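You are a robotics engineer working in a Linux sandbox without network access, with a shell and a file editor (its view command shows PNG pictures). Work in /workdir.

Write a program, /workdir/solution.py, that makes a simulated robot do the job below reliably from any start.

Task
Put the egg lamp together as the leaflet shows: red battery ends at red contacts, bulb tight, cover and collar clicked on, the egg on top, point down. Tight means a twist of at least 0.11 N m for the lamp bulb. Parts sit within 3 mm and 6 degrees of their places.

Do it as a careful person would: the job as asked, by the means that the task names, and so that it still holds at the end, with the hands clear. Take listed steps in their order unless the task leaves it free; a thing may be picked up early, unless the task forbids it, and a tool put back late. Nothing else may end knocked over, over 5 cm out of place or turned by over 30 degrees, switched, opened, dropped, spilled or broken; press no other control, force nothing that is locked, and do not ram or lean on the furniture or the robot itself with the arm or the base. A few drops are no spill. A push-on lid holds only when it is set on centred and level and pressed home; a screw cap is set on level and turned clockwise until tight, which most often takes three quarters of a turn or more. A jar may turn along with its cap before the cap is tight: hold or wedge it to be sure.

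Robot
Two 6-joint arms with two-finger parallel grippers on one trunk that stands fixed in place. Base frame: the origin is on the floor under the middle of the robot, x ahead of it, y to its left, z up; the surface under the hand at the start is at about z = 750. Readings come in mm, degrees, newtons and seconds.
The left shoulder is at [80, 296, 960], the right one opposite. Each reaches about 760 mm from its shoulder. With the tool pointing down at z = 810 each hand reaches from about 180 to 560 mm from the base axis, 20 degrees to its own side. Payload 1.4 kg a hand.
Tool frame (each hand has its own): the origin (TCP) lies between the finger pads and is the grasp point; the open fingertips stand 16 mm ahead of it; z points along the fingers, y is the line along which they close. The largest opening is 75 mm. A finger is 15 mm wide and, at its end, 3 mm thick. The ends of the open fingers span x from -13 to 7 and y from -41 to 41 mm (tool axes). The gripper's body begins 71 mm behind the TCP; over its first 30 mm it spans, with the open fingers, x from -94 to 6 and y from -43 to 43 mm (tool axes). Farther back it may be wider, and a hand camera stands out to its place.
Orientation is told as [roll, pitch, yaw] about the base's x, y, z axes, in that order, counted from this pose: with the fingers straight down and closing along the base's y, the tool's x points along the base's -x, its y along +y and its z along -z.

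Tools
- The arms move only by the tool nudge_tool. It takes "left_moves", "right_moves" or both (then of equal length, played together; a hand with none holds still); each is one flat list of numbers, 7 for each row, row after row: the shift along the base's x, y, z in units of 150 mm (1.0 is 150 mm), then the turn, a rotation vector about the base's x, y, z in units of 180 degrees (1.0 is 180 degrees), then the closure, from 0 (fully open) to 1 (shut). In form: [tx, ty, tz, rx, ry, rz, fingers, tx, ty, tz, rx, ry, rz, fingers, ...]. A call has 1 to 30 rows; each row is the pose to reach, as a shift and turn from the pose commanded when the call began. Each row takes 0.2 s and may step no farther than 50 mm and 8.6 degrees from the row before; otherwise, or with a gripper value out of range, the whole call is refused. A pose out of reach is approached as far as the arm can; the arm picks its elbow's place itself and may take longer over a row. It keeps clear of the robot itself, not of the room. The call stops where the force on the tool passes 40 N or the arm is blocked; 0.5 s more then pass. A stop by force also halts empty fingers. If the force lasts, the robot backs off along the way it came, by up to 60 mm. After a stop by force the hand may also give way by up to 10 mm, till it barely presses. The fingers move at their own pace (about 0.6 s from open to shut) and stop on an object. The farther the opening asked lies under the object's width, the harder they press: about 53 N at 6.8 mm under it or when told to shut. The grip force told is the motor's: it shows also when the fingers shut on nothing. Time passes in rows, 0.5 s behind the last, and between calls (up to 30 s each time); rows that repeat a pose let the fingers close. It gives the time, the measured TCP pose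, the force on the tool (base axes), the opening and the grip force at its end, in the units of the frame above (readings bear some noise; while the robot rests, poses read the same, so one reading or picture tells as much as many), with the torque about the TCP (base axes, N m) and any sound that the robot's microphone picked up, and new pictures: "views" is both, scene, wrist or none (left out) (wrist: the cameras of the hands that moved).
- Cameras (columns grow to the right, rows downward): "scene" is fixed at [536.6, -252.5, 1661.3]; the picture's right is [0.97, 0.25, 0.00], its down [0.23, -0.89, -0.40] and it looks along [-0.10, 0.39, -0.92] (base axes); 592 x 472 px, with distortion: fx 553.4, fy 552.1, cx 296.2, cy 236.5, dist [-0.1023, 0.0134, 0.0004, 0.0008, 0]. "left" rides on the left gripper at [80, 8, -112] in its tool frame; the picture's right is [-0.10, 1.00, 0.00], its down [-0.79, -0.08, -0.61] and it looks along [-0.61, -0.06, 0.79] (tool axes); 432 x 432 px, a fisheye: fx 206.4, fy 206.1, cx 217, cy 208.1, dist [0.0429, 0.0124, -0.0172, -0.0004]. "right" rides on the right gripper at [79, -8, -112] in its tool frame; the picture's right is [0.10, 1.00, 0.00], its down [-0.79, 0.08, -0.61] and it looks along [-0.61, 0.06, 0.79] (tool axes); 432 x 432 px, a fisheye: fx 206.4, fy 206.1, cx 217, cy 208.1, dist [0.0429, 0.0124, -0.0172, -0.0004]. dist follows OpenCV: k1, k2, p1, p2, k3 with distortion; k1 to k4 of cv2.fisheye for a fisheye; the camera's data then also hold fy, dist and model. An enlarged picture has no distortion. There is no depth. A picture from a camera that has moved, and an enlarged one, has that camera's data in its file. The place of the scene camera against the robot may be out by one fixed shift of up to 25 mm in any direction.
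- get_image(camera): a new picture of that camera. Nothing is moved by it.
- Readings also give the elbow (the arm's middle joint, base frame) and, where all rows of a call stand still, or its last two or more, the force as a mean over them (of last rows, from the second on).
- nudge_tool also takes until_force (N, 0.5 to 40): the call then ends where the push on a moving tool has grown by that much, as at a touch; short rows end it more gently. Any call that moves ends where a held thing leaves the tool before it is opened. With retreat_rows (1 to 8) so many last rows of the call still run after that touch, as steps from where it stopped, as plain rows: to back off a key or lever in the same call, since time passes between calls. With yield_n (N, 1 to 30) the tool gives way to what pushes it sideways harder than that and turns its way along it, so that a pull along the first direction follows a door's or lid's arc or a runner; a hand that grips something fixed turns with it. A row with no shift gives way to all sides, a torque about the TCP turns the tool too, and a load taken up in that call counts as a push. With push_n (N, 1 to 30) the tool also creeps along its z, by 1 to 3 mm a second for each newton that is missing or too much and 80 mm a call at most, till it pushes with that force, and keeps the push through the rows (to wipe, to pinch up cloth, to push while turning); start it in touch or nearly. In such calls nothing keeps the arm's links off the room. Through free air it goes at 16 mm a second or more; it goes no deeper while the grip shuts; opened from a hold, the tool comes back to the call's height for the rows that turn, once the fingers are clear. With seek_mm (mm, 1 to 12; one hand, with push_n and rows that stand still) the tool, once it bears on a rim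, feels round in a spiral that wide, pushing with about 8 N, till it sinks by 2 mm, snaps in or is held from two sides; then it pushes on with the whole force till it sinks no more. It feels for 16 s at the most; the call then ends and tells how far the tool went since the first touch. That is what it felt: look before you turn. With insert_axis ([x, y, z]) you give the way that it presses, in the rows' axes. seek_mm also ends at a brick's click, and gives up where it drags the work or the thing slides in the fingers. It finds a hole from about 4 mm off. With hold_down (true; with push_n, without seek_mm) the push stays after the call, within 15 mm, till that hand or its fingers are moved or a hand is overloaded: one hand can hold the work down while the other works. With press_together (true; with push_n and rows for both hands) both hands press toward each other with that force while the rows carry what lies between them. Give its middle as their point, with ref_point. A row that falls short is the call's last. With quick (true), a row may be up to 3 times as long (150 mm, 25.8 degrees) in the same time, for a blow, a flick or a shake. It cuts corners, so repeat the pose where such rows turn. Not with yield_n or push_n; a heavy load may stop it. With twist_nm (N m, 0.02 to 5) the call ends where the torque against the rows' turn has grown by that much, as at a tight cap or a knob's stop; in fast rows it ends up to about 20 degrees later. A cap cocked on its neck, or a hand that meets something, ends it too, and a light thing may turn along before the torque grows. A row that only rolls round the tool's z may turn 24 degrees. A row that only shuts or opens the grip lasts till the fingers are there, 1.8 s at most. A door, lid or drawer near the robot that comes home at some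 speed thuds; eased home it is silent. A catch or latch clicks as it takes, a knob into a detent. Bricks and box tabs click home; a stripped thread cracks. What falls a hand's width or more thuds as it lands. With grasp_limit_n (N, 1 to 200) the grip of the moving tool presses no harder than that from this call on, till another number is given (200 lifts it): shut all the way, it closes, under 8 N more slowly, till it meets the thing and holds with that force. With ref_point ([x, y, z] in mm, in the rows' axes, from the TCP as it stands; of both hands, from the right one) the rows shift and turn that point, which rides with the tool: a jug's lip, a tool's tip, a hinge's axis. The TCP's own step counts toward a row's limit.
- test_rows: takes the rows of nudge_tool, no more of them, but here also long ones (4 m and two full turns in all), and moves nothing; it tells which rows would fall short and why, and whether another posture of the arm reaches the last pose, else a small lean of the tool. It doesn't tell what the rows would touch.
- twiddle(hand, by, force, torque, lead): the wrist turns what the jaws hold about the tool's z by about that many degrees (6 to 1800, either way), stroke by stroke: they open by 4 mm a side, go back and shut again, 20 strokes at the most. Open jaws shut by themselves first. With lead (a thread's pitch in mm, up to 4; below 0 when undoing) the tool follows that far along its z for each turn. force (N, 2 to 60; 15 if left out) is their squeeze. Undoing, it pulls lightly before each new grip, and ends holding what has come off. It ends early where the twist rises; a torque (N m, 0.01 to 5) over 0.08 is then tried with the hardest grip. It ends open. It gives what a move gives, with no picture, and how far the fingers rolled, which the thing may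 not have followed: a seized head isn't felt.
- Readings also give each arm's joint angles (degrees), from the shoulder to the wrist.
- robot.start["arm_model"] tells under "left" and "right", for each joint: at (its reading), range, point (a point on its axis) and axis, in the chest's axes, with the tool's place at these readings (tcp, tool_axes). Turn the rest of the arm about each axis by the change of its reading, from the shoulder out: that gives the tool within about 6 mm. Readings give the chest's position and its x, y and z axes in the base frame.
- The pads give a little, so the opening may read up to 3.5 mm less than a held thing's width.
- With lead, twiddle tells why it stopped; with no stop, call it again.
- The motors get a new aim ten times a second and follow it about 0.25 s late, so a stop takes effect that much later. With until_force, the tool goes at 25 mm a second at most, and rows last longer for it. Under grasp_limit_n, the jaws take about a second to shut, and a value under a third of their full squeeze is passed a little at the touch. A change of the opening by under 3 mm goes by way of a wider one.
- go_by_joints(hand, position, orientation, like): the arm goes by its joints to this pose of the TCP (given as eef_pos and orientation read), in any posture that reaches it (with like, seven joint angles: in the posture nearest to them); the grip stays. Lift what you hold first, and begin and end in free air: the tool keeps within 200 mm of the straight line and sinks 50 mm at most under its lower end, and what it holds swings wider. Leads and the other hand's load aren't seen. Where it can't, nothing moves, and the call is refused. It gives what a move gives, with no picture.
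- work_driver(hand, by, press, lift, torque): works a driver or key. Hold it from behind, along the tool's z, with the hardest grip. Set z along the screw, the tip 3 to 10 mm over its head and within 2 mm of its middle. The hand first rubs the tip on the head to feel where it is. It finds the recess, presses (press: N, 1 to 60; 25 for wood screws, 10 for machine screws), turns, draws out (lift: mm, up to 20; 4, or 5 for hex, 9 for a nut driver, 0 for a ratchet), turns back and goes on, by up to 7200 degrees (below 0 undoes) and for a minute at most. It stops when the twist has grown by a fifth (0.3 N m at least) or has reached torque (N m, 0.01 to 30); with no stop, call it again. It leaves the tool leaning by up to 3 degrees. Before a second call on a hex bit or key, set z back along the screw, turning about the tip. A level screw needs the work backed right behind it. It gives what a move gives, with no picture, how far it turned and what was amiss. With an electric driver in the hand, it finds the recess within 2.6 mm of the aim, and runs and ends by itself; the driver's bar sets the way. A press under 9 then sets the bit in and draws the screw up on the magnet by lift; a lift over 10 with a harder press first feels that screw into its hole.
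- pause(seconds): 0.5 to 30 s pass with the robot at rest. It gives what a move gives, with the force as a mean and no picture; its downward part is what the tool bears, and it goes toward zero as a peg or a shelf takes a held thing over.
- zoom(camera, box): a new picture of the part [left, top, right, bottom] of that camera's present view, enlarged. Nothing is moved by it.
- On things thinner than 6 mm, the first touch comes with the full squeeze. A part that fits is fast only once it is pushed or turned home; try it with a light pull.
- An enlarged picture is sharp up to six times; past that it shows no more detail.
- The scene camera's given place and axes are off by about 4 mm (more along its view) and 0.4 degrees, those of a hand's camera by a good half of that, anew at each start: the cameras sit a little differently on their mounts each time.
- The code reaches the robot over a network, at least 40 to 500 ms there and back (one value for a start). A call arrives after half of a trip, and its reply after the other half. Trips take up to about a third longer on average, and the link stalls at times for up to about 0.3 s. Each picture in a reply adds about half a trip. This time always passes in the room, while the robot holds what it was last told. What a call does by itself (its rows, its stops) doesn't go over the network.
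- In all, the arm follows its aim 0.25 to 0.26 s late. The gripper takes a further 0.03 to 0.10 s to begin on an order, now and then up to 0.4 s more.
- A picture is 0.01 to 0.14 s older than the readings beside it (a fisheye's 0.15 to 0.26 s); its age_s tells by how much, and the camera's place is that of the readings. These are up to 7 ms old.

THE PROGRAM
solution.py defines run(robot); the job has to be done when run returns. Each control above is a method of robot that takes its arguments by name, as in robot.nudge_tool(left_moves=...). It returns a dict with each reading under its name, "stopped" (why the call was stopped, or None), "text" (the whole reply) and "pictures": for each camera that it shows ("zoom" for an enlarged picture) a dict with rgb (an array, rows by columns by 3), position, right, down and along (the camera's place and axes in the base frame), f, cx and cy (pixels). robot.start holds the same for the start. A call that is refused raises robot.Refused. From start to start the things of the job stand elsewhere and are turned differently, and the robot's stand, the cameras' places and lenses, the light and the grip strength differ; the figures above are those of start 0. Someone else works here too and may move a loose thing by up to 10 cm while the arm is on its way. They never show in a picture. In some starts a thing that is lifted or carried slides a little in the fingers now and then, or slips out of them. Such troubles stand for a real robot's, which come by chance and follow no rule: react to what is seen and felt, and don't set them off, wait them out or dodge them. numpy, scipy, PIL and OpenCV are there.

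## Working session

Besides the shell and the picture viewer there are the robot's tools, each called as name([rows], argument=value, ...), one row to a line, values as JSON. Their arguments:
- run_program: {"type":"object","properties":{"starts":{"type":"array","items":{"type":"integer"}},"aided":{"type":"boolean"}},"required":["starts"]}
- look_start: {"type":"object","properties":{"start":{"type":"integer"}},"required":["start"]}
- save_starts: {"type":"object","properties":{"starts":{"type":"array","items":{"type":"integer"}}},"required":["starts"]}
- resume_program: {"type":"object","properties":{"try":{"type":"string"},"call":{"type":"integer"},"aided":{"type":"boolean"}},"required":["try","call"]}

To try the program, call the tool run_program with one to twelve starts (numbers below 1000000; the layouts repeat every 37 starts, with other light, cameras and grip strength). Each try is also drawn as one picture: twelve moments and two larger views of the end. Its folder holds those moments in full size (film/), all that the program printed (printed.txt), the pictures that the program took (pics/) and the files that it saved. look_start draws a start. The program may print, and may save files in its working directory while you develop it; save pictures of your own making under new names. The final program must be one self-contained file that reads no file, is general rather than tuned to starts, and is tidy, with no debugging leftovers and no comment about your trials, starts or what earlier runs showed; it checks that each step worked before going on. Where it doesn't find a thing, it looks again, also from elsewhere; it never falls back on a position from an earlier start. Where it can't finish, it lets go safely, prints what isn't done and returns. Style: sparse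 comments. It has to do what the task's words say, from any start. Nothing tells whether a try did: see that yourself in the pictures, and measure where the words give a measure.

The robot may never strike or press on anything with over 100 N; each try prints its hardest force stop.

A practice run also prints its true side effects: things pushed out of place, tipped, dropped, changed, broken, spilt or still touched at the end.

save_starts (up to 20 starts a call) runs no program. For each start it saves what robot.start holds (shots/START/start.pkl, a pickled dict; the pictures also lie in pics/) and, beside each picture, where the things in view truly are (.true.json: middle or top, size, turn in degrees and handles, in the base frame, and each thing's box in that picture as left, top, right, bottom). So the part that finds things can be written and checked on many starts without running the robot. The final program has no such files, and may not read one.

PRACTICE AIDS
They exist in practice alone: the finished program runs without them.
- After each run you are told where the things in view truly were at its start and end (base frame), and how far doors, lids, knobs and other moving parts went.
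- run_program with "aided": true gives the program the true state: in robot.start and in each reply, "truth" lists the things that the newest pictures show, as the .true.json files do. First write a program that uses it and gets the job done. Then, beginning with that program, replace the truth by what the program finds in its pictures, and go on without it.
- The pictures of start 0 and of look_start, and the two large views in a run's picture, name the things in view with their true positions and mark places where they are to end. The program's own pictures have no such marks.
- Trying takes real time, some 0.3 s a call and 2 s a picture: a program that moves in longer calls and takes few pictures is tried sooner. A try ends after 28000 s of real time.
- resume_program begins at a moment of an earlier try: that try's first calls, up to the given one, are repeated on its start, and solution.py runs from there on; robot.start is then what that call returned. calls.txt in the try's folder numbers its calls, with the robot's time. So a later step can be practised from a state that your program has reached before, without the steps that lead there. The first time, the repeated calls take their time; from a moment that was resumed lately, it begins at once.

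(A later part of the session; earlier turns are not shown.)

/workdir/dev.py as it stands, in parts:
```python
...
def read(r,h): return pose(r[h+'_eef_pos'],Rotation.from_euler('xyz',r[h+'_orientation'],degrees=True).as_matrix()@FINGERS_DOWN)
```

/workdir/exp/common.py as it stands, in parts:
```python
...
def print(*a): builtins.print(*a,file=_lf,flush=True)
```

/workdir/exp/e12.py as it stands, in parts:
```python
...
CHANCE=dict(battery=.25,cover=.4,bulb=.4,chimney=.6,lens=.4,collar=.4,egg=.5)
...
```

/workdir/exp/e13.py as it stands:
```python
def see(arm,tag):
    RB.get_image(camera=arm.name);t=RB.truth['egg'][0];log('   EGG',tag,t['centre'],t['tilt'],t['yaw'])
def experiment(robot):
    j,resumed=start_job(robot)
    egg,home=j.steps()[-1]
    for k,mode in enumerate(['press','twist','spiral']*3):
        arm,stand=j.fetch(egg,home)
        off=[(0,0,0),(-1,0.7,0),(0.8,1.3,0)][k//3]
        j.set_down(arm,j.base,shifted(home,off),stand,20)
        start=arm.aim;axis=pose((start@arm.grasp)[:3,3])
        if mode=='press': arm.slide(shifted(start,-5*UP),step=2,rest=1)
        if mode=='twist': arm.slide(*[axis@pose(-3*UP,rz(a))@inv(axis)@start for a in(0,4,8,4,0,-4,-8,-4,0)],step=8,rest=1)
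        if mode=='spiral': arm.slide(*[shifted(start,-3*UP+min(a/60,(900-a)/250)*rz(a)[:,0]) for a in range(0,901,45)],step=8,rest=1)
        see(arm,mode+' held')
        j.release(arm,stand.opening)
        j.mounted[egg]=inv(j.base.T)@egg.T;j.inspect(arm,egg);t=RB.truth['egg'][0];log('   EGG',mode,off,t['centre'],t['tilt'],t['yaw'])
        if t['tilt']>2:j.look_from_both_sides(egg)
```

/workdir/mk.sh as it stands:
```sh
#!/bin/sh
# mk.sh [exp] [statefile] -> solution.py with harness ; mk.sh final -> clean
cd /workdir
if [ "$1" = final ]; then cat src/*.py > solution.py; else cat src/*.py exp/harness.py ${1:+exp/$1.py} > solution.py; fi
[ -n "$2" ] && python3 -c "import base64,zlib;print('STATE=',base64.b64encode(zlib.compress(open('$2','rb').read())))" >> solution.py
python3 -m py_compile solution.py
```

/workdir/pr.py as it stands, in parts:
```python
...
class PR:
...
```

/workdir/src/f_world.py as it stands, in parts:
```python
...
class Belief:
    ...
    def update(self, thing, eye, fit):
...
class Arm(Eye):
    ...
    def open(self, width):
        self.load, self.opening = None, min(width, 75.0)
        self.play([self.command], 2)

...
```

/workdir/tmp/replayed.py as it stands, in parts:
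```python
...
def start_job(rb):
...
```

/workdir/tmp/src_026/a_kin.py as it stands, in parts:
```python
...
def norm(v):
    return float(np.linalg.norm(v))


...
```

```bash
cd /workdir && cat exp/e10.py exp/e12.py; cat src/h_plan.py src/k_base.py
```

```text
# stress: let chosen parts fall on the way
_travel=Planner.travel;DROPPED=[]
def travel(s,arm,goal,rest=3):
    th=arm.load
    if th and th in s.parts and th not in DROPPED:
        DROPPED.append(th)
        if RNG.random()<CHANCE[th.name]:
            way=s.free_way(arm,goal,22);k=int(RNG.integers(3,min(len(way),13)+1)) if RNG.random()<0.8 and len(way)>3 else len(way)
            arm.play(way[:k]);log('  ',RB.n,'DROP',th.name,(arm.T@arm.grasp)[:3,3])
            arm.opening=min(75,arm.width+10);arm.play([arm.command],2);arm.opening=0.;arm.play([arm.command],3)
            raise Trouble('dropped')
    return _travel(s,arm,goal,rest)
Planner.travel=travel
CHANCE=dict(battery=.3,cover=.4,bulb=.7,chimney=.4,lens=.4,collar=.4,egg=.7)
def experiment(robot):
    global RNG;RNG=np.random.default_rng(int(abs(robot.start['left_eef_pos'][0]*10)))
    j,resumed=start_job(robot)
    try:
        if not resumed: j.persist(j.survey);checkpoint(j,'survey')
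        j.persist(j.draw_base_near);checkpoint(j,'base')
        for part,home in j.steps():
            if part in j.fixed:continue
            j.persist(j.take_stock);j.persist(j.mount,part,home);checkpoint(j,part.name)
    except Trouble as t:
        log('FAILED',t);print('FAILED',t);j.persist(j.free_hands)
    j.persist(j.withdraw);j.scene.snap()
    for p in j.parts:log('FINAL',p.name,truerel(p))
# stress: insertions with deliberate offsets
_sink=Handler.sink;TRIED=[]
def sink(s,arm,goal,within):
    th=arm.load
    if th.name in('chimney','lens','collar') and th not in TRIED and goal[2,3]>835:
        TRIED.append(th)
        for i in range(4):
            off=(2 if i%2 else 3)*rz(RNG.random()*360)[:,0]
            arm.slide(shifted(goal,off+12*UP),shifted(goal,off+10*UP),step=4,rest=3)
            n=RB.n;r=_sink(s,arm,shifted(goal,off),within);log('  ',RB.n,'SINK',th.name,off,r,RB.n-n)
            arm.relax();arm.slide(shifted(arm.aim,15*UP),step=4,rest=2)
            view=arm.zoom(np.r_[apply(arm.T@arm.grasp,th.shape.skin),s.base.skin()]);B=s.base.T;G=arm.grasp
            s.check_load(arm,view);s.look(arm,s.base,view);goal=s.base.T@inv(B)@goal@G@inv(arm.grasp)
        arm.slide(shifted(goal,12*UP),shifted(goal,10*UP),step=4,rest=3)
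    n=RB.n;r=_sink(s,arm,goal,within);log('  ',RB.n,'SINK',th.name,within,r,RB.n-n)
    return r
Handler.sink=sink
# stress: let chosen parts fall on the way
_travel=Planner.travel;DROPPED=[]
def travel(s,arm,goal,rest=3):
    th=arm.load
    if th and th in s.parts and th not in DROPPED:
        DROPPED.append(th)
        if RNG.random()<CHANCE[th.name]:
            way=s.free_way(arm,goal,22);k=int(RNG.integers(min(len(way),6),min(len(way),14)+1)) if RNG.random()<0.8 and len(way)>3 else len(way)
            arm.play(way[:k]);log('  ',RB.n,'DROP',th.name,(arm.T@arm.grasp)[:3,3])
            arm.opening=min(75,arm.width+10);arm.play([arm.command],2);arm.opening=0.;arm.play([arm.command],3)
            raise Trouble('dropped')
    return _travel(s,arm,goal,rest)
Planner.travel=travel
CHANCE=dict(battery=.25,cover=.4,bulb=.4,chimney=.6,lens=.4,collar=.4,egg=.5)
def experiment(robot):
    global RNG;RNG=np.random.default_rng(int(abs(robot.start['left_eef_pos'][0]*10)))
    j,resumed=start_job(robot)
    try:
        if not resumed: j.persist(j.survey);checkpoint(j,'survey')
        j.persist(j.draw_base_near);checkpoint(j,'base')
        for part,home in j.steps():
            if part in j.fixed:continue
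            j.persist(j.take_stock);j.persist(j.mount,part,home);checkpoint(j,part.name)
    except Trouble as t:
        log('FAILED',t);print('FAILED',t);j.persist(j.free_hands)
    j.persist(j.withdraw);j.scene.snap()
    for p in j.parts:log('FINAL',p.name,truerel(p))


# ---------------------------------------------------------------- planning grips and ways

# `point` of the thing comes to lie at `pad` of the tool, with the fingertips no lower than `floor`.
Grip = namedtuple("Grip", "width point pad floor force spins cost", defaults=(range(0, 360, 10), 0))
GRIPS = {
    "battery": [Grip(26, (0, 0, 0), (-0.5, 0, 10), -99, 30)],
    "cover": [Grip(11.6, (0, 0, 18), (-2, 0, 8), 10.5, 200, (90, 270)),
              Grip(40.6, (0, 0, 18), (-2, 0, 8), 10.5, 200, (0, 180))],
    "bulb": [Grip(30, (0, 0, 9), (0, 0, 6), -99, 25), Grip(30, (0, 0, 11), (0, 0, 12), -99, 25, cost=3)],
    "chimney": [Grip(54, (0, 0, 24), (-3, 0, 5), -99, 30)],
    "lens": [Grip(47, (0, 0, 6), (-1, 0, 11.5), 1.5, 25)],
    "collar": [Grip(56, (0, 0, 3), (-2, 0, 8), -7, 25)],
    "egg": [Grip(45, (0, 0, 3), (-3, 0, 6), -99, 10), Grip(45, (0, 0, 3), (-1, 0, 11), -99, 10, cost=3)],
}
BOSS_GRIP = Grip(47, SOCKET + 36 * UP, (-1, 0, 10), PLATE + 3, 200)
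TAB_GRIPS = [Grip(width, (BAY_X + x, y, 45), (-0.5, 0, 10), 38, 200, [a + half for a in spins for half in (0, 180)])
             for width, spins in ((14, range(-30, 31, 10)), (2, (80, 90, 100)))
             for x in (-27.8, 27.8) for y in (-BAY_Y, BAY_Y)]
HANDLE_GRIPS = [Grip(11.6, (BAY_X, 0, 72), (-2, 0, 8), 66, 200, (90, 270))]
RISE = {"battery": 30, "cover": 32, "bulb": 20, "chimney": 27, "lens": 19, "collar": 19, "egg": 20, "base": 0}

Stand = namedtuple("Stand", "cost hold opening")
Transfer = namedtuple("Transfer", "cost arm grip pick")


def hold_pose(grip, lean, spin):
    """The tool's pose in the frame of the thing that it holds."""
    R = rz(spin) @ ry(-lean) @ FINGERS_DOWN
    p = grip.point - R @ grip.pad
    lowest = p[2] + min(R[2] @ corner for corner in ((6, 0, 16), (-7, 0, 16), (-28, 0, -11)))
    return pose(p + UP * max(0.0, grip.floor - lowest), R)


def backed(T, by):
    return shifted(T, -by * T[:3, 2])


def stand_off(thing, hold):
    """How far the tool must draw back for its fingertips to be clear of the thing."""
    skin = apply(inv(hold), thing.shape.skin)
    return 24 - skin[(abs(skin[:, 0]) < 20) & (abs(skin[:, 1]) < 45), 2].min(initial=0)


def tilt_of(tool):
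    return math.degrees(math.acos(np.clip(-tool[2, 2], -1, 1)))


def transfer(here, there):
    """The best way to carry a thing in one grip, given the ways to hold it at both ends."""
    ways = [way._replace(cost=way.cost + there[key].cost) for key, way in here.items() if key in there]
    return min(ways, key=lambda way: way.cost, default=Transfer(math.inf, None, None, None))


class Planner(Watcher):
    """Chooses grips and free ways among the things."""

    def clearance(self, thing, T, hold, opening):
        """How far the hand stays from other things as it comes to, or leaves, the thing at pose T."""
        skin, back = hand_shape(opening, True).skin, stand_off(thing, hold)
        return self.gap(np.concatenate([apply(backed(T @ hold, back * t), skin) for t in (0, 0.3, 1)]), thing)

    def best_stand(self, arm, thing, T, grip, holds):
        """The best of the holds for taking or leaving the thing at pose T, if any is feasible."""
        ranked, (least, narrowest) = [], (-3, -1) if thing is arm.load else (3, 1.5)
        for hold in holds:
            tool = T @ hold
            if tilt_of(tool) < 85 and arm.room(tool) > least:
                away = [tool, shifted(tool, RISE[thing.name] * UP), backed(tool, stand_off(thing, hold))]
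                room = min(arm.room(P) for P in away)
                slope = math.degrees(math.asin(tool[2, 1]))
                cost = ((tilt_of(tool) - 10) / 18) ** 2 + (slope / 15) ** 2 + (max(0, 25 - room) / 15) ** 2
                cost += grip.cost + (arm.joints_for(tool)[5] / 120) ** 2 + 0.6 * max(0, 8 - room)
                if room > least:
                    ranked.append((cost, hold))
        best = Stand(25.0, None, None)
        for cost, hold in sorted(ranked, key=lambda r: r[0]):
            if cost >= best.cost:
                break
            for opening in (min(75, round(grip.width + 18)), round(grip.width + 7)):
                gap = self.clearance(thing, T, hold, opening)
                total = cost + (max(0, 8 - min(gap, opening - grip.width - 2)) / 4) ** 2
                if gap > narrowest and total < best.cost:
                    if thing is arm.load or thing.shape.distance(apply(hold, hand_shape(opening, True).skin)).min() > 2:
                        best = Stand(total, hold, opening)
        return best if best.hold is not None else None

    def ways_to_hold(self, thing, T):
        """The feasible ways to hold the thing at pose T, by arm, grip and lean."""
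        ways = {}
        for arm, grip, lean in product((self.right, self.left), GRIPS[thing.name], range(-130, 131, 10)):
            stand = self.best_stand(arm, thing, T, grip, [hold_pose(grip, lean, spin) for spin in grip.spins])
            if stand:
                ways[arm, grip, lean] = Transfer(stand.cost, arm, grip, stand)
        return ways

    def raised(self, arm, T, level):
        """The tool lifted to a level, and drawn in or tipped where it doesn't reach so high."""
        T = shifted(T, UP * max(0.0, level - T[2, 3]))
        out = rz(heading(arm.name, T[:3, 3]))
        for _ in range(30):
            q = arm.joints_for(T)
            if q[2] < JOINT_MIN[2]:
                T = shifted(T, -8 * out[:, 0])
            elif abs(q[3]) > JOINT_MAX[3]:
                T = stepped(T, np.r_[0, 0, 0, -2 * np.sign(q[3]) * out[:, 1]])
        return T

    def skin_of(self, arm):
        """Points on the hand and on what it holds, in the tool's frame."""
        skin = hand_shape(round(max(arm.width, arm.opening)), True).skin
        return np.r_[skin, apply(arm.grasp, arm.load.shape.skin)] if arm.load else skin

    def free_way(self, arm, goal, step):
        """Readings along the lowest way to the goal that keeps clear of everything."""
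        skin = self.skin_of(arm)
        ends = [(T, self.gap(apply(T, skin), arm.load)) for T in (arm.aim, goal)]

        def clear(P):
            needed = min([20] + [gap - 1.5 + 0.2 * norm(P[:2, 3] - T[:2, 3]) for T, gap in ends])
            return self.gap(apply(P, skin), arm.load) >= needed

        for level in np.arange(min(arm.aim[2, 3], goal[2, 3]) - 1, max(goal[2, 3], 1020), 15):
            corners = [arm.aim, self.raised(arm, arm.aim, level), self.raised(arm, goal, level), goal]
            legs = list(zip(corners, corners[1:]))
            if all(clear(arm.true(P)) for A, B in legs for P in arm.swing(A, B, 12)):
                break
        swings = [arm.swing(A, B, step) for A, B in legs]
        return [reading for leg in swings for reading in leg + leg[-1:] * (len(leg) > 1)]

    def travel(self, arm, goal, rest=3):
        return arm.play(self.free_way(arm, goal, 22 if arm.load else 38), rest)

    def viewpoint(self, arm, target, distance, spin=0, tilt=0):
        """A high tool pose whose camera sees the target above the fingers."""
        for tilt in range(tilt, 70, 3):
            R = rz(heading(arm.name, target)) @ ry(-tilt) @ rz(spin) @ FINGERS_DOWN
            T = pose(target - distance * R @ unit([-0.2, 0, 1]) - R @ arm.mount[:3, 3], R)
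            T[2, 3] = max(T[2, 3], TABLE + 165)
            while self.gap(apply(T, hand_shape(75, True).skin), arm.load) < 30:
                T[2, 3] += 20
            if arm.room(T) > 4:
                break
        return self.raised(arm, T, TABLE)


# ---------------------------------------------------------------- bringing the base within reach

def leading(checks):
    """How many of the checks pass before the first one fails."""
    return sum(1 for _ in takewhile(bool, checks))


class Mover(Handler):
    """Slides the base over the table to where the right hand can work on it."""

    def obstacles(self, things):
        """Points, as complex numbers, that the sliding base must keep clear of."""
        points = [P[P[:, 2] < TABLE + 45] for P in (t.skin() for t in things)]
        points += [P + 18 * unit((P - t.T[:3, 3]) * (1, 1, 0)) for P, t in zip(points, things) if t in self.parts]
        points.append(apply(self.table_edge, np.outer(np.arange(-200, 600, 10), [1, 0, 0]) - (0, 8, 0)))
        return np.unique((np.concatenate(points)[:, :2] / 4).round() @ [4, 4j])

    def base_gaps(self, sockets, yaws, obstacles):
        """How far the base would be from the obstacles, with its socket at each of these places."""
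        at = sockets[:, :2] @ [1, 1j]
        near = obstacles[abs(obstacles - at.mean()) < 360]
        local = (near - at[:, None]) * np.exp(-1j * np.radians(yaws))[..., None] + SOCKET[0]
        x, y = abs(local.real) - 85, abs(local.imag) - 57.5
        gaps = (np.hypot(np.maximum(x, 0), np.maximum(y, 0)) + np.minimum(np.maximum(x, y), 0)).min(1)
        return np.minimum(gaps, apply(inv(self.table_edge), sockets)[:, 1] - 40)

    def base_cost(self, sockets, yaw):
        bays = sockets + rz(yaw)[:, 0] * (BAY_X - SOCKET[0])
        return ((np.maximum(span("right", sockets) - 435, 0) / 32) ** 2
                + (np.maximum(span("right", bays) - 450, 0) / 40) ** 2)

    def base_way(self, things):
        """A way among these things that brings the base within easy reach, and what its end costs."""
        start, yaw, obstacles = apply(self.base.T, SOCKET), yaw_of(self.base.T), self.obstacles(things)
        places = lattice(apply(self.board.T, (230, -130, 0)), 170, 10)
        goals = []
        for turn in range(-180, 181, 15):
            gaps = self.base_gaps(places, np.array(yaw + turn), obstacles)
            costs = self.base_cost(places, yaw + turn) + abs(turn) / 60 + span("left", places) / 100
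            costs -= np.minimum(gaps, 30) / 12
            goals += [(c, turn, p) for c, p in zip(costs[gaps > 12], places[gaps > 12])]
        first = self.base_gaps(start[None], np.array(yaw), obstacles)[0]
        t = np.linspace(0, 1, 21)
        for cost, turn, goal in sorted(goals, key=lambda g: g[0])[:150:3]:
            ways = []
            for via in lattice((start + goal) / 2, 60, 30):
                for delay, early, late in ((0, 0.4, 1), (0.3, 0, 1), (1, 0.25, 0.75), (2, 0, 0.5)):
                    P = np.outer((1 - t) ** 2, start) + np.outer(2 * t * (1 - t), via) + np.outer(t * t, goal)
                    yaws = yaw + turn * ramp(t, early, late)
                    spare = (self.base_gaps(P, yaws, obstacles) - np.minimum(first - 1 + 20 * t, 6))[1:].min()
                    ways.append((min(spare, 6) - norm(via - (start + goal) / 2) / 60 - delay, spare, P, yaws))
            _, spare, P, yaws = max(ways, key=lambda w: w[0])
            if spare > 0:
                return cost, [pose(p, rz(a)) @ pose(-SOCKET) for p, a in zip(P, yaws)]
        return math.inf, None

    def base_grips(self):
        """What the base can be held by as it stands, the best hold first."""
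        on = [part.name for part in self.mounted]
        return [BOSS_GRIP] * ("bulb" not in on) + HANDLE_GRIPS * (len(self.fixed) > 2) + TAB_GRIPS * (not on)

    def drag_base(self, arm, way, grips, most_lean):
        """Slide the base as far along the way as one grip allows; False if no grip reaches it."""
        def reached(i, tool):
            return min(arm.room(backed(tool, 25)), arm.room(tool)) >= min(4 + i, 10)

        def clear(i, tool, opening):
            return self.gap(apply(tool, hand_shape(opening, True).skin), base, *self.mounted) >= min(1 + i, 8)

        base, options = self.base, []
        for grip in grips:
            for hold in (hold_pose(grip, lean, spin) for lean in range(0, most_lean + 1, 5) for spin in grip.spins):
                count = leading(reached(i, T @ hold) for i, T in enumerate(way))
                stand = count > len(way) / 4 and self.best_stand(arm, base, base.T, grip, [hold])
                if stand:
                    options.append((stand.cost + 8 * (1 - count / len(way)), grip, stand, count))
        for _, grip, stand, count in sorted(options, key=lambda o: o[0]):
            count = leading(clear(i, T @ stand.hold, stand.opening) for i, T in enumerate(way[:count]))
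            if count > len(way) / 4:
                self.take(arm, base, grip, stand)
                arm.slide(*[T @ stand.hold for T in way[1:count]], step=10, rest=2)
                self.release(arm, stand.opening)
                if not self.search(base, [arm.snap()], base.T[:3, 3], 50):
                    raise Lost(base)
                return True
        return False

    def tow_base(self):
        """Pull a far base a little way in by whatever part of it is nearest."""
        start, obstacles = apply(self.base.T, SOCKET), self.obstacles(self.others(self.base, *self.mounted))
        inward, steps = heading("right", self.base.T[:3, 3]) + 180, np.arange(0, 81, 10)

        def merit(a):
            sockets = start + np.outer(steps, rz(inward + a)[:, 0])
            return min(20, self.base_gaps(sockets, np.array(yaw_of(self.base.T)), obstacles)[2:].min()) - abs(a) / 8

        pull = rz(inward + max(range(-50, 51, 10), key=merit))[:, 0]
        way = [shifted(self.base.T, pull * d) for d in steps]
        if not any(self.drag_base(arm, way, self.base_grips(), 55) for arm in (self.right, self.left)):
            raise Trouble("the base is out of reach")
```

```bash
cd /workdir && cat > tmp/q.py <<'E'
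from pr import *
print(PR('runs/026_start206').start['left_eef_pos'])
E
P=$(./py tmp/q.py); echo $P
python3 - <<E
s=open('/workdir/exp/e12.py').read()
p=[float(x) for x in "$P".strip('[]').split()]
s=s.replace("CHANCE=dict(battery=.25,cover=.4,bulb=.4,chimney=.6,lens=.4,collar=.4,egg=.5)","CHANCE=dict(battery=.3,cover=.2,bulb=.8,chimney=.25,lens=.2,collar=.25,egg=.2)")
s=s.replace("    j,resumed=start_job(robot)\n","    if norm(np.array(robot.start['left_eef_pos'])-%r)<2: CHANCE.update({k:0 for k in CHANCE})\n    j,resumed=start_job(robot)\n"%p)
open('/workdir/exp/e13.py','w').write(s)
E
tail -16 exp/e13.py | head -6; ./mk.sh e13; cat ev.sh
```

```text
[ 322.83 228.46 1007.13]
Planner.travel=travel
CHANCE=dict(battery=.3,cover=.2,bulb=.8,chimney=.25,lens=.2,collar=.25,egg=.2)
def experiment(robot):
    global RNG;RNG=np.random.default_rng(int(abs(robot.start['left_eef_pos'][0]*10)))
    if norm(np.array(robot.start['left_eef_pos'])-[322.83, 228.46, 1007.13])<2: CHANCE.update({k:0 for k in CHANCE})
    j,resumed=start_job(robot)
#!/bin/sh
# ev.sh run [pattern]: the main events
grep -E "${2:-TAKE|SET|CHECK |TROUBLE|FINAL|heard|way}" runs/$(echo $1 | sed 's/_/_start/')/out.txt | sed -E 's/ +/ /g; s/np.float64//g; s/ t[0-9]+\/[0-9]+ .*(heard.*)/ \1/; s/\[ /[/g; s/ \]/]/g; s/\.0([],)])/\1/g; s/array//' | cut -c1-${3:-130}
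```

run_program(starts=[206,300,301,302,303,304,305,306,307,308,309,310], aided=true)

```text
start 206: the program ran to its end; ended at 950 s after 394 calls; force stops 0; side effects: none; picture: runs/027_start206/film.png
truly, at the start (base frame, mm): egg lamp base middle [619.0, -71.0, 774.0], turned -153.0 degrees; battery middle [234.0, 92.0, 774.0], turned -45.0 degrees; battery middle [276.0, 134.0, 774.0], turned -45.0 degrees; lamp chimney middle [494.0, 82.0, 797.0], turned 120.0 degrees; lens middle [363.0, 101.0, 769.0], turned -45.0 degrees; white duck egg middle [360.0, -9.0, 790.0], turned -45.0 degrees; battery cover middle [343.0, 241.0, 784.0], turned -33.0 degrees; lamp bulb middle [284.0, 28.0, 784.0], turned 95.0 degrees; rubber collar middle [433.0, 22.0, 769.0], turned -151.0 degrees; lamp parts board middle [374.0, 119.0, 765.0], turned -45.0 degrees; egg lamp leaflet middle [693.0, 281.0, 883.0], turned -39.0 degrees
truly, at the end (base frame, mm): egg lamp base middle [483.0, -113.0, 774.0], turned -149.0 degrees; battery middle [529.0, -110.0, 793.0], turned 32.0 degrees; battery middle [507.0, -73.0, 793.0], turned -149.0 degrees; lamp chimney middle [447.0, -134.0, 817.0], turned 94.0 degrees; lens middle [447.0, -133.0, 856.0], turned -76.0 degrees; white duck egg middle [447.0, -134.0, 897.0], turned -59.0 degrees; battery cover middle [519.0, -91.0, 804.0], turned -149.0 degrees; lamp bulb middle [447.0, -135.0, 808.0], turned -113.0 degrees; rubber collar middle [447.0, -134.0, 868.0], turned -173.0 degrees; boiled egg middle [154.0, 738.0, 857.0], turned 115.0 degrees; boiled egg middle [111.0, 728.0, 857.0], turned -151.0 degrees; boiled egg middle [201.0, 759.0, 853.0], turned 164.0 degrees; boiled egg middle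 [270.0, 786.0, 840.0], turned -44.0 degrees; boiled egg middle [228.0, 797.0, 850.0], turned -144.0 degrees; boiled egg middle [154.0, 784.0, 848.0], turned 141.0 degrees; lamp parts board middle [374.0, 119.0, 765.0], turned -45.0 degrees
truly, parts that move: kitchen scale tare button slides from 0 (shut) to 2 (open) mm: -0 at the start, -0 to -0 on the way, -0 at the end; timer dial turns from 0 (shut) to 355 (open) degrees: 0 at the start, 0 to 0 on the way, 0 at the end

start 300: the program ran to its end; ended at 1014 s after 433 calls; force stops 0; side effects: none; picture: runs/027_start300/film.png
truly, at the start (base frame, mm): egg lamp base middle [642.0, -97.0, 774.0], turned 29.0 degrees; battery middle [283.0, 84.0, 774.0], turned -44.0 degrees; battery middle [325.0, 128.0, 774.0], turned -44.0 degrees; lamp chimney middle [508.0, 136.0, 797.0], turned 54.0 degrees; lens middle [471.0, 223.0, 769.0], turned -74.0 degrees; white duck egg middle [390.0, -56.0, 789.0], turned 32.0 degrees; battery cover middle [387.0, 289.0, 782.0], turned 15.0 degrees; lamp bulb middle [317.0, 18.0, 784.0], turned -152.0 degrees; rubber collar middle [495.0, 25.0, 769.0], turned -69.0 degrees; lamp parts board middle [422.0, 114.0, 765.0], turned -44.0 degrees; egg lamp leaflet middle [716.0, 263.0, 883.0], turned -34.0 degrees
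truly, at the end (base frame, mm): egg lamp base middle [499.0, -148.0, 774.0], turned 127.0 degrees; lamp chimney middle [473.0, -114.0, 817.0], turned 32.0 degrees; lens middle [473.0, -114.0, 856.0], turned -126.0 degrees; white duck egg middle [474.0, -114.0, 897.0], turned 8.0 degrees; battery cover middle [524.0, -181.0, 804.0], turned -53.0 degrees; rubber collar middle [473.0, -114.0, 868.0], turned -54.0 degrees; boiled egg middle [155.0, 692.0, 860.0], turned -56.0 degrees; boiled egg middle [61.0, 710.0, 848.0], turned 171.0 degrees; wide aluminium pot middle [186.0, 805.0, 838.0], turned -45.0 degrees; lamp parts board middle [422.0, 114.0, 765.0], turned -44.0 degrees
truly, parts that move: kitchen scale tare button slides from 0 (shut) to 2 (open) mm: -0 at the start, -0 to -0 on the way, -0 at the end; timer dial turns from 0 (shut) to 355 (open) degrees: 0 at the start, 0 to 0 on the way, 0 at the end

start 301: the program ran to its end; ended at 410 s after 150 calls; force stops 0; side effects: candler cell0 on the floor; picture: runs/027_start301/film.png
truly, at the start (base frame, mm): egg lamp base middle [652.0, -77.0, 774.0], turned 128.0 degrees; battery middle [314.0, 67.0, 774.0], turned -34.0 degrees; battery middle [347.0, 117.0, 774.0], turned -34.0 degrees; lamp chimney middle [508.0, 169.0, 797.0], turned 62.0 degrees; lens middle [451.0, 101.0, 769.0], turned 143.0 degrees; white duck egg middle [434.0, -78.0, 781.0], turned 107.0 degrees; battery cover middle [343.0, 227.0, 782.0], turned -91.0 degrees; lamp bulb middle [412.0, 39.0, 784.0], turned 38.0 degrees; rubber collar middle [550.0, 69.0, 769.0], turned -31.0 degrees; lamp parts board middle [446.0, 120.0, 765.0], turned -34.0 degrees
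truly, at the end (base frame, mm): egg lamp base middle [548.0, -163.0, 774.0], turned 143.0 degrees; battery middle [378.0, -116.0, 25.0], turned -132.0 degrees; battery middle [347.0, 117.0, 774.0], turned -34.0 degrees; lamp chimney middle [508.0, 169.0, 797.0], turned 62.0 degrees; lens middle [453.0, 105.0, 769.0], turned 143.0 degrees; white duck egg middle [434.0, -78.0, 781.0], turned 107.0 degrees; battery cover middle [343.0, 227.0, 782.0], turned -91.0 degrees; lamp bulb middle [478.0, 41.0, 772.0], turned -99.0 degrees; rubber collar middle [550.0, 69.0, 769.0], turned -31.0 degrees; partly peeled egg middle [229.0, 807.0, 884.0], turned 32.0 degrees; wide aluminium pot middle [186.0, 805.0, 838.0], turned -45.0 degrees; speckled boiled egg middle [289.0, 850.0, 860.0], turned 127.0 degrees; lamp parts board middle [446.0, 120.0, 765.0], turned -34.0 degrees
truly, parts that move: timer dial turns from 0 (shut) to 355 (open) degrees: 0 at the start, 0 to 0 on the way, 0 at the end; kitchen scale tare button slides from 0 (shut) to 2 (open) mm: -0 at the start, -0 to -0 on the way, -0 at the end
FAILED the battery is not to be found

start 302: the program ran to its end; ended at 595 s after 232 calls; force stops 0; side effects: none; picture: runs/027_start302/film.png
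truly, at the start (base frame, mm): egg lamp base middle [634.0, -54.0, 774.0], turned 34.0 degrees; battery middle [269.0, 80.0, 774.0], turned -43.0 degrees; battery middle [310.0, 124.0, 774.0], turned -43.0 degrees; lamp chimney middle [438.0, 120.0, 797.0], turned 76.0 degrees; lens middle [482.0, 210.0, 769.0], turned 100.0 degrees; white duck egg middle [426.0, -44.0, 789.0], turned 87.0 degrees; battery cover middle [341.0, 237.0, 783.0], turned 83.0 degrees; lamp bulb middle [366.0, 34.0, 784.0], turned -23.0 degrees; rubber collar middle [490.0, 44.0, 769.0], turned 73.0 degrees; lamp parts board middle [408.0, 111.0, 765.0], turned -43.0 degrees
truly, at the end (base frame, mm): egg lamp base middle [482.0, -175.0, 774.0], turned 128.0 degrees; battery middle [490.0, -221.0, 793.0], turned -52.0 degrees; battery middle [318.0, 117.0, 773.0], turned -51.0 degrees; lamp chimney middle [439.0, 121.0, 797.0], turned 76.0 degrees; lens middle [483.0, 211.0, 769.0], turned 100.0 degrees; white duck egg middle [400.0, -18.0, 790.0], turned 74.0 degrees; battery cover middle [341.0, 237.0, 783.0], turned 84.0 degrees; lamp bulb middle [367.0, 35.0, 784.0], turned -23.0 degrees; rubber collar middle [491.0, 45.0, 769.0], turned 72.0 degrees; boiled egg middle [184.0, 706.0, 847.0], turned 60.0 degrees; boiled egg middle [130.0, 689.0, 851.0], turned -171.0 degrees; boiled egg middle [154.0, 738.0, 857.0], turned 115.0 degrees; boiled egg middle [201.0, 759.0, 853.0], turned 164.0 degrees; boiled egg middle [270.0, 786.0, 840.0], turned -44.0 degrees; boiled egg middle [228.0, 797.0, 850.0], turned -144.0 degrees; boiled egg middle [186.0, 817.0, 848.0], turned 152.0 degrees
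truly, parts that move: timer dial turns from 0 (shut) to 355 (open) degrees: 0 at the start, 0 to 0 on the way, 0 at the end; kitchen scale tare button slides from 0 (shut) to 2 (open) mm: -0 at the start, -0 to -0 on the way, -0 at the end
FAILED the fingers missed the battery

start 303: the program ran to its end; ended at 1704 s after 610 calls; force stops 0; side effects: none; picture: runs/027_start303/film.png
truly, at the start (base frame, mm): egg lamp base middle [653.0, -72.0, 774.0], turned -102.0 degrees; battery middle [257.0, 42.0, 774.0], turned -47.0 degrees; battery middle [301.0, 83.0, 774.0], turned -47.0 degrees; lamp chimney middle [530.0, 84.0, 797.0], turned -33.0 degrees; lens middle [361.0, 38.0, 769.0], turned 60.0 degrees; white duck egg middle [378.0, -63.0, 790.0], turned -47.0 degrees; battery cover middle [374.0, 251.0, 781.0], turned 20.0 degrees; lamp bulb middle [323.0, -36.0, 784.0], turned -35.0 degrees; rubber collar middle [448.0, 1.0, 769.0], turned -47.0 degrees; lamp parts board middle [397.0, 63.0, 765.0], turned -47.0 degrees
truly, at the end (base frame, mm): egg lamp base middle [488.0, -149.0, 774.0], turned -132.0 degrees; lamp chimney middle [460.0, -181.0, 817.0], turned -48.0 degrees; lens middle [459.0, -181.0, 856.0], turned 28.0 degrees; white duck egg middle [460.0, -181.0, 897.0], turned -66.0 degrees; battery cover middle [516.0, -118.0, 804.0], turned 48.0 degrees; rubber collar middle [460.0, -181.0, 868.0], turned -56.0 degrees; partly peeled egg middle [194.0, 772.0, 884.0], turned 32.0 degrees; wide aluminium pot middle [151.0, 769.0, 838.0], turned -45.0 degrees; speckled boiled egg middle [254.0, 815.0, 860.0], turned 127.0 degrees
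truly, parts that move: timer dial turns from 0 (shut) to 355 (open) degrees: 0 at the start, 0 to 0 on the way, 0 at the end; kitchen scale tare button slides from 0 (shut) to 2 (open) mm: -0 at the start, -0 to -0 on the way, -0 at the end

start 304: the program ran to its end; ended at 923 s after 347 calls; force stops 0; side effects: none; picture: runs/027_start304/film.png
truly, at the start (base frame, mm): egg lamp base middle [695.0, -25.0, 774.0], turned -19.0 degrees; battery middle [299.0, 57.0, 774.0], turned -43.0 degrees; battery middle [340.0, 101.0, 774.0], turned -43.0 degrees; lamp chimney middle [520.0, 123.0, 797.0], turned -102.0 degrees; lens middle [427.0, 71.0, 769.0], turned -43.0 degrees; white duck egg middle [431.0, -80.0, 789.0], turned -43.0 degrees; battery cover middle [385.0, 185.0, 784.0], turned -98.0 degrees; lamp bulb middle [342.0, -11.0, 784.0], turned -163.0 degrees; rubber collar middle [493.0, 31.0, 769.0], turned -43.0 degrees; lamp parts board middle [437.0, 89.0, 765.0], turned -43.0 degrees
truly, at the end (base frame, mm): egg lamp base middle [545.0, -174.0, 774.0], turned 132.0 degrees; lamp chimney middle [710.0, -143.0, 777.0], turned 125.0 degrees; lens middle [427.0, 71.0, 769.0], turned -43.0 degrees; white duck egg middle [431.0, -80.0, 789.0], turned -43.0 degrees; battery cover middle [573.0, -205.0, 804.0], turned 132.0 degrees; lamp bulb middle [517.0, -142.0, 808.0], turned -2.0 degrees; rubber collar middle [492.0, 31.0, 769.0], turned -43.0 degrees; wide aluminium pot middle [186.0, 805.0, 838.0], turned -45.0 degrees
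truly, parts that move: timer dial turns from 0 (shut) to 355 (open) degrees: 0 at the start, 0 to 0 on the way, 0 at the end; kitchen scale tare button slides from 0 (shut) to 2 (open) mm: -0 at the start, -0 to -0 on the way, -0 at the end
FAILED no hand can bring the chimney to its place

start 305: the program ran to its end; ended at 915 s after 413 calls; force stops 0; side effects: none; picture: runs/027_start305/film.png
truly, at the start (base frame, mm): egg lamp base middle [682.0, -30.0, 774.0], turned 18.0 degrees; battery middle [313.0, 81.0, 774.0], turned -37.0 degrees; battery middle [348.0, 130.0, 774.0], turned -37.0 degrees; lamp chimney middle [551.0, 182.0, 797.0], turned 49.0 degrees; lens middle [424.0, 149.0, 769.0], turned -113.0 degrees; white duck egg middle [436.0, -53.0, 789.0], turned 57.0 degrees; battery cover middle [351.0, 237.0, 782.0], turned 33.0 degrees; lamp bulb middle [405.0, 0.0, 784.0], turned 30.0 degrees; rubber collar middle [508.0, 47.0, 769.0], turned -108.0 degrees; lamp parts board middle [447.0, 128.0, 765.0], turned -37.0 degrees; egg lamp leaflet middle [742.0, 277.0, 883.0], turned -53.0 degrees
truly, at the end (base frame, mm): egg lamp base middle [528.0, -162.0, 774.0], turned 124.0 degrees; battery middle [535.0, -209.0, 793.0], turned -56.0 degrees; battery middle [571.0, -185.0, 793.0], turned 124.0 degrees; lamp chimney middle [505.0, -126.0, 817.0], turned 5.0 degrees; lens middle [504.0, -126.0, 856.0], turned -147.0 degrees; white duck egg middle [505.0, -126.0, 897.0], turned 17.0 degrees; battery cover middle [552.0, -197.0, 804.0], turned -56.0 degrees; lamp bulb middle [505.0, -127.0, 808.0], turned 154.0 degrees; rubber collar middle [505.0, -126.0, 868.0], turned -111.0 degrees; partly peeled egg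 middle [229.0, 807.0, 884.0], turned 32.0 degrees; wide aluminium pot middle [186.0, 805.0, 838.0], turned -45.0 degrees; boiled egg middle [159.0, 810.0, 850.0], turned -161.0 degrees; speckled boiled egg middle [289.0, 850.0, 860.0], turned 127.0 degrees; lamp parts board middle [447.0, 128.0, 765.0], turned -37.0 degrees
truly, parts that move: timer dial turns from 0 (shut) to 355 (open) degrees: 0 at the start, 0 to 0 on the way, 0 at the end; kitchen scale tare button slides from 0 (shut) to 2 (open) mm: -0 at the start, -0 to -0 on the way, -0 at the end

start 306: the program ran to its end; ended at 867 s after 288 calls; force stops 0; side effects: none; picture: runs/027_start306/film.png
truly, at the start (base frame, mm): egg lamp base middle [668.0, -84.0, 774.0], turned -134.0 degrees; battery middle [318.0, 113.0, 774.0], turned -59.0 degrees; battery middle [370.0, 144.0, 774.0], turned -59.0 degrees; lamp chimney middle [574.0, 79.0, 797.0], turned -59.0 degrees; lens middle [517.0, 120.0, 769.0], turned -149.0 degrees; white duck egg middle [412.0, -55.0, 789.0], turned 138.0 degrees; battery cover middle [405.0, 252.0, 781.0], turned -26.0 degrees; lamp bulb middle [319.0, 46.0, 784.0], turned -156.0 degrees; rubber collar middle [496.0, 33.0, 769.0], turned -59.0 degrees; lamp parts board middle [460.0, 105.0, 765.0], turned -59.0 degrees
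truly, at the end (base frame, mm): egg lamp base middle [540.0, -166.0, 774.0], turned 136.0 degrees; battery middle [584.0, -179.0, 793.0], turned 136.0 degrees; battery middle [555.0, -211.0, 793.0], turned -44.0 degrees; lamp chimney middle [574.0, 80.0, 797.0], turned -59.0 degrees; lens middle [495.0, 41.0, 769.0], turned -103.0 degrees; white duck egg middle [412.0, -55.0, 789.0], turned 138.0 degrees; battery cover middle [352.0, 303.0, 776.0], turned -19.0 degrees; lamp bulb middle [319.0, 47.0, 784.0], turned -156.0 degrees; rubber collar middle [423.0, 171.0, 769.0], turned -19.0 degrees; partly peeled egg middle [229.0, 807.0, 884.0], turned 32.0 degrees; wide aluminium pot middle [186.0, 805.0, 838.0], turned -45.0 degrees
truly, parts that move: kitchen scale tare button slides from 0 (shut) to 2 (open) mm: -0 at the start, -0 to -0 on the way, -0 at the end; timer dial turns from 0 (shut) to 355 (open) degrees: 0 at the start, 0 to 0 on the way, 0 at the end
FAILED no hand can bring the cover to its place

start 307: the program ran to its end; ended at 887 s after 325 calls; force stops 0; side effects: candler egg broken; picture: runs/027_start307/film.png
truly, at the start (base frame, mm): egg lamp base middle [643.0, -142.0, 774.0], turned -108.0 degrees; battery middle [319.0, 24.0, 774.0], turned -42.0 degrees; battery middle [359.0, 69.0, 774.0], turned -42.0 degrees; lamp chimney middle [600.0, 91.0, 797.0], turned -147.0 degrees; lens middle [521.0, 129.0, 769.0], turned 53.0 degrees; white duck egg middle [413.0, -106.0, 789.0], turned 152.0 degrees; battery cover middle [430.0, 177.0, 784.0], turned -63.0 degrees; lamp bulb middle [387.0, -27.0, 784.0], turned -42.0 degrees; rubber collar middle [513.0, 2.0, 769.0], turned -42.0 degrees; lamp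 parts board middle [457.0, 59.0, 765.0], turned -42.0 degrees
truly, at the end (base frame, mm): egg lamp base middle [515.0, -179.0, 774.0], turned -136.0 degrees; battery middle [530.0, -135.0, 793.0], turned -136.0 degrees; battery middle [561.0, -167.0, 793.0], turned 44.0 degrees; lamp chimney middle [600.0, 91.0, 797.0], turned -147.0 degrees; lens middle [521.0, 129.0, 769.0], turned 53.0 degrees; white duck egg middle [6445.0, 4253.0, -60027.0], turned 89.0 degrees; battery cover middle [546.0, -150.0, 804.0], turned -136.0 degrees; lamp bulb middle [485.0, -209.0, 808.0], turned -143.0 degrees; rubber collar middle [513.0, 2.0, 769.0], turned -42.0 degrees; boiled egg middle [201.0, 618.0, 851.0], turned -171.0 degrees; boiled egg middle [155.0, 621.0, 860.0], turned -56.0 degrees; partly peeled egg middle [230.0, 737.0, 884.0], turned 32.0 degrees; boiled egg middle [61.0, 640.0, 848.0], turned 171.0 degrees; wide aluminium pot middle [186.0, 734.0, 838.0], turned -45.0 degrees; speckled boiled egg middle [290.0, 779.0, 860.0], turned 127.0 degrees
truly, parts that move: timer dial turns from 0 (shut) to 355 (open) degrees: 0 at the start, 0 to 0 on the way, 0 at the end; kitchen scale tare button slides from 0 (shut) to 2 (open) mm: -0 at the start, -0 to -0 on the way, -0 at the end
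FAILED the egg is not to be found

start 308: the program ran to its end; ended at 1459 s after 561 calls; force stops 0; side effects: none; picture: runs/027_start308/film.png
truly, at the start (base frame, mm): egg lamp base middle [708.0, -8.0, 774.0], turned 35.0 degrees; battery middle [355.0, 108.0, 774.0], turned -45.0 degrees; battery middle [398.0, 150.0, 774.0], turned -45.0 degrees; lamp chimney middle [583.0, 147.0, 797.0], turned -50.0 degrees; lens middle [484.0, 117.0, 769.0], turned -45.0 degrees; white duck egg middle [525.0, 2.0, 789.0], turned -124.0 degrees; battery cover middle [346.0, 309.0, 776.0], turned 124.0 degrees; lamp bulb middle [438.0, 67.0, 784.0], turned -10.0 degrees; rubber collar middle [548.0, 74.0, 769.0], turned -45.0 degrees; lamp parts board middle [495.0, 135.0, 765.0], turned -45.0 degrees
truly, at the end (base frame, mm): egg lamp base middle [544.0, -84.0, 774.0], turned 50.0 degrees; battery middle [500.0, -102.0, 793.0], turned -130.0 degrees; battery middle [535.0, -129.0, 793.0], turned 50.0 degrees; lamp chimney middle [571.0, -52.0, 817.0], turned -91.0 degrees; lens middle [571.0, -52.0, 856.0], turned -54.0 degrees; white duck egg middle [571.0, -52.0, 897.0], turned -146.0 degrees; battery cover middle [517.0, -116.0, 804.0], turned 50.0 degrees; lamp bulb middle [571.0, -52.0, 808.0], turned -51.0 degrees; rubber collar middle [571.0, -52.0, 868.0], turned -28.0 degrees; partly peeled egg middle [265.0, 843.0, 884.0], turned 32.0 degrees; wide aluminium pot middle [222.0, 840.0, 838.0], turned -45.0 degrees
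truly, parts that move: kitchen scale tare button slides from 0 (shut) to 2 (open) mm: -0 at the start, -0 to -0 on the way, -0 at the end; timer dial turns from 0 (shut) to 355 (open) degrees: 0 at the start, 0 to 0 on the way, 0 at the end

start 309: the program ran to its end; ended at 1425 s after 539 calls; force stops 0; side effects: none; picture: runs/027_start309/film.png
truly, at the start (base frame, mm): egg lamp base middle [598.0, 13.0, 774.0], turned 164.0 degrees; battery middle [290.0, 204.0, 774.0], turned -44.0 degrees; battery middle [331.0, 248.0, 774.0], turned -44.0 degrees; lamp chimney middle [580.0, 253.0, 797.0], turned -1.0 degrees; lens middle [375.0, 378.0, 766.0], turned 166.0 degrees; white duck egg middle [418.0, 107.0, 790.0], turned -44.0 degrees; battery cover middle [472.0, 317.0, 784.0], turned 37.0 degrees; lamp bulb middle [356.0, 151.0, 784.0], turned -44.0 degrees; rubber collar middle [483.0, 176.0, 769.0], turned -44.0 degrees; lamp parts board middle [429.0, 234.0, 765.0], turned -44.0 degrees
truly, at the end (base frame, mm): egg lamp base middle [492.0, -38.0, 774.0], turned 142.0 degrees; battery middle [511.0, -82.0, 793.0], turned -38.0 degrees; battery middle [538.0, -47.0, 793.0], turned 142.0 degrees; lamp chimney middle [460.0, -12.0, 817.0], turned -31.0 degrees; lens middle [460.0, -12.0, 856.0], turned 13.0 degrees; white duck egg middle [460.0, -12.0, 897.0], turned -66.0 degrees; battery cover middle [525.0, -65.0, 804.0], turned -38.0 degrees; lamp bulb middle [459.0, -12.0, 808.0], turned 115.0 degrees; rubber collar middle [460.0, -12.0, 868.0], turned -75.0 degrees; lamp parts board middle [429.0, 234.0, 765.0], turned -44.0 degrees
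truly, parts that move: kitchen scale tare button slides from 0 (shut) to 2 (open) mm: -0 at the start, -0 to -0 on the way, -0 at the end; timer dial turns from 0 (shut) to 355 (open) degrees: 0 at the start, 0 to 0 on the way, 0 at the end

start 310: the program ran to its end; ended at 1090 s after 434 calls; force stops 0; side effects: none; picture: runs/027_start310/film.png
truly, at the start (base frame, mm): egg lamp base middle [646.0, -102.0, 774.0], turned -160.0 degrees; battery middle [320.0, 72.0, 774.0], turned -45.0 degrees; battery middle [363.0, 115.0, 774.0], turned -45.0 degrees; lamp chimney middle [554.0, 101.0, 797.0], turned 131.0 degrees; lens middle [283.0, 181.0, 761.0], turned -76.0 degrees; white duck egg middle [550.0, -186.0, 772.0], turned 100.0 degrees; battery cover middle [491.0, 179.0, 784.0], turned -68.0 degrees; lamp bulb middle [367.0, -39.0, 776.0], turned 144.0 degrees; rubber collar middle [472.0, 38.0, 769.0], turned -110.0 degrees; lamp parts board middle [460.0, 99.0, 765.0], turned -45.0 degrees
truly, at the end (base frame, mm): egg lamp base middle [540.0, -156.0, 774.0], turned 143.0 degrees; battery middle [560.0, -199.0, 793.0], turned -38.0 degrees; battery middle [586.0, -164.0, 793.0], turned 142.0 degrees; lamp chimney middle [507.0, -130.0, 817.0], turned 98.0 degrees; lens middle [506.0, -130.0, 856.0], turned -127.0 degrees; white duck egg middle [507.0, -130.0, 897.0], turned -80.0 degrees; battery cover middle [573.0, -182.0, 804.0], turned 143.0 degrees; lamp bulb middle [507.0, -131.0, 808.0], turned -55.0 degrees; rubber collar middle [507.0, -130.0, 868.0], turned -109.0 degrees; partly peeled egg middle [230.0, 807.0, 884.0], turned 32.0 degrees; wide aluminium pot middle [186.0, 804.0, 838.0], turned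 -45.0 degrees; speckled boiled egg middle [290.0, 850.0, 860.0], turned 127.0 degrees
truly, parts that move: kitchen scale tare button slides from 0 (shut) to 2 (open) mm: -0 at the start, -0 to -0 on the way, -0 at the end; timer dial turns from 0 (shut) to 355 (open) degrees: 0 at the start, 0 to 0 on the way, 0 at the end
```

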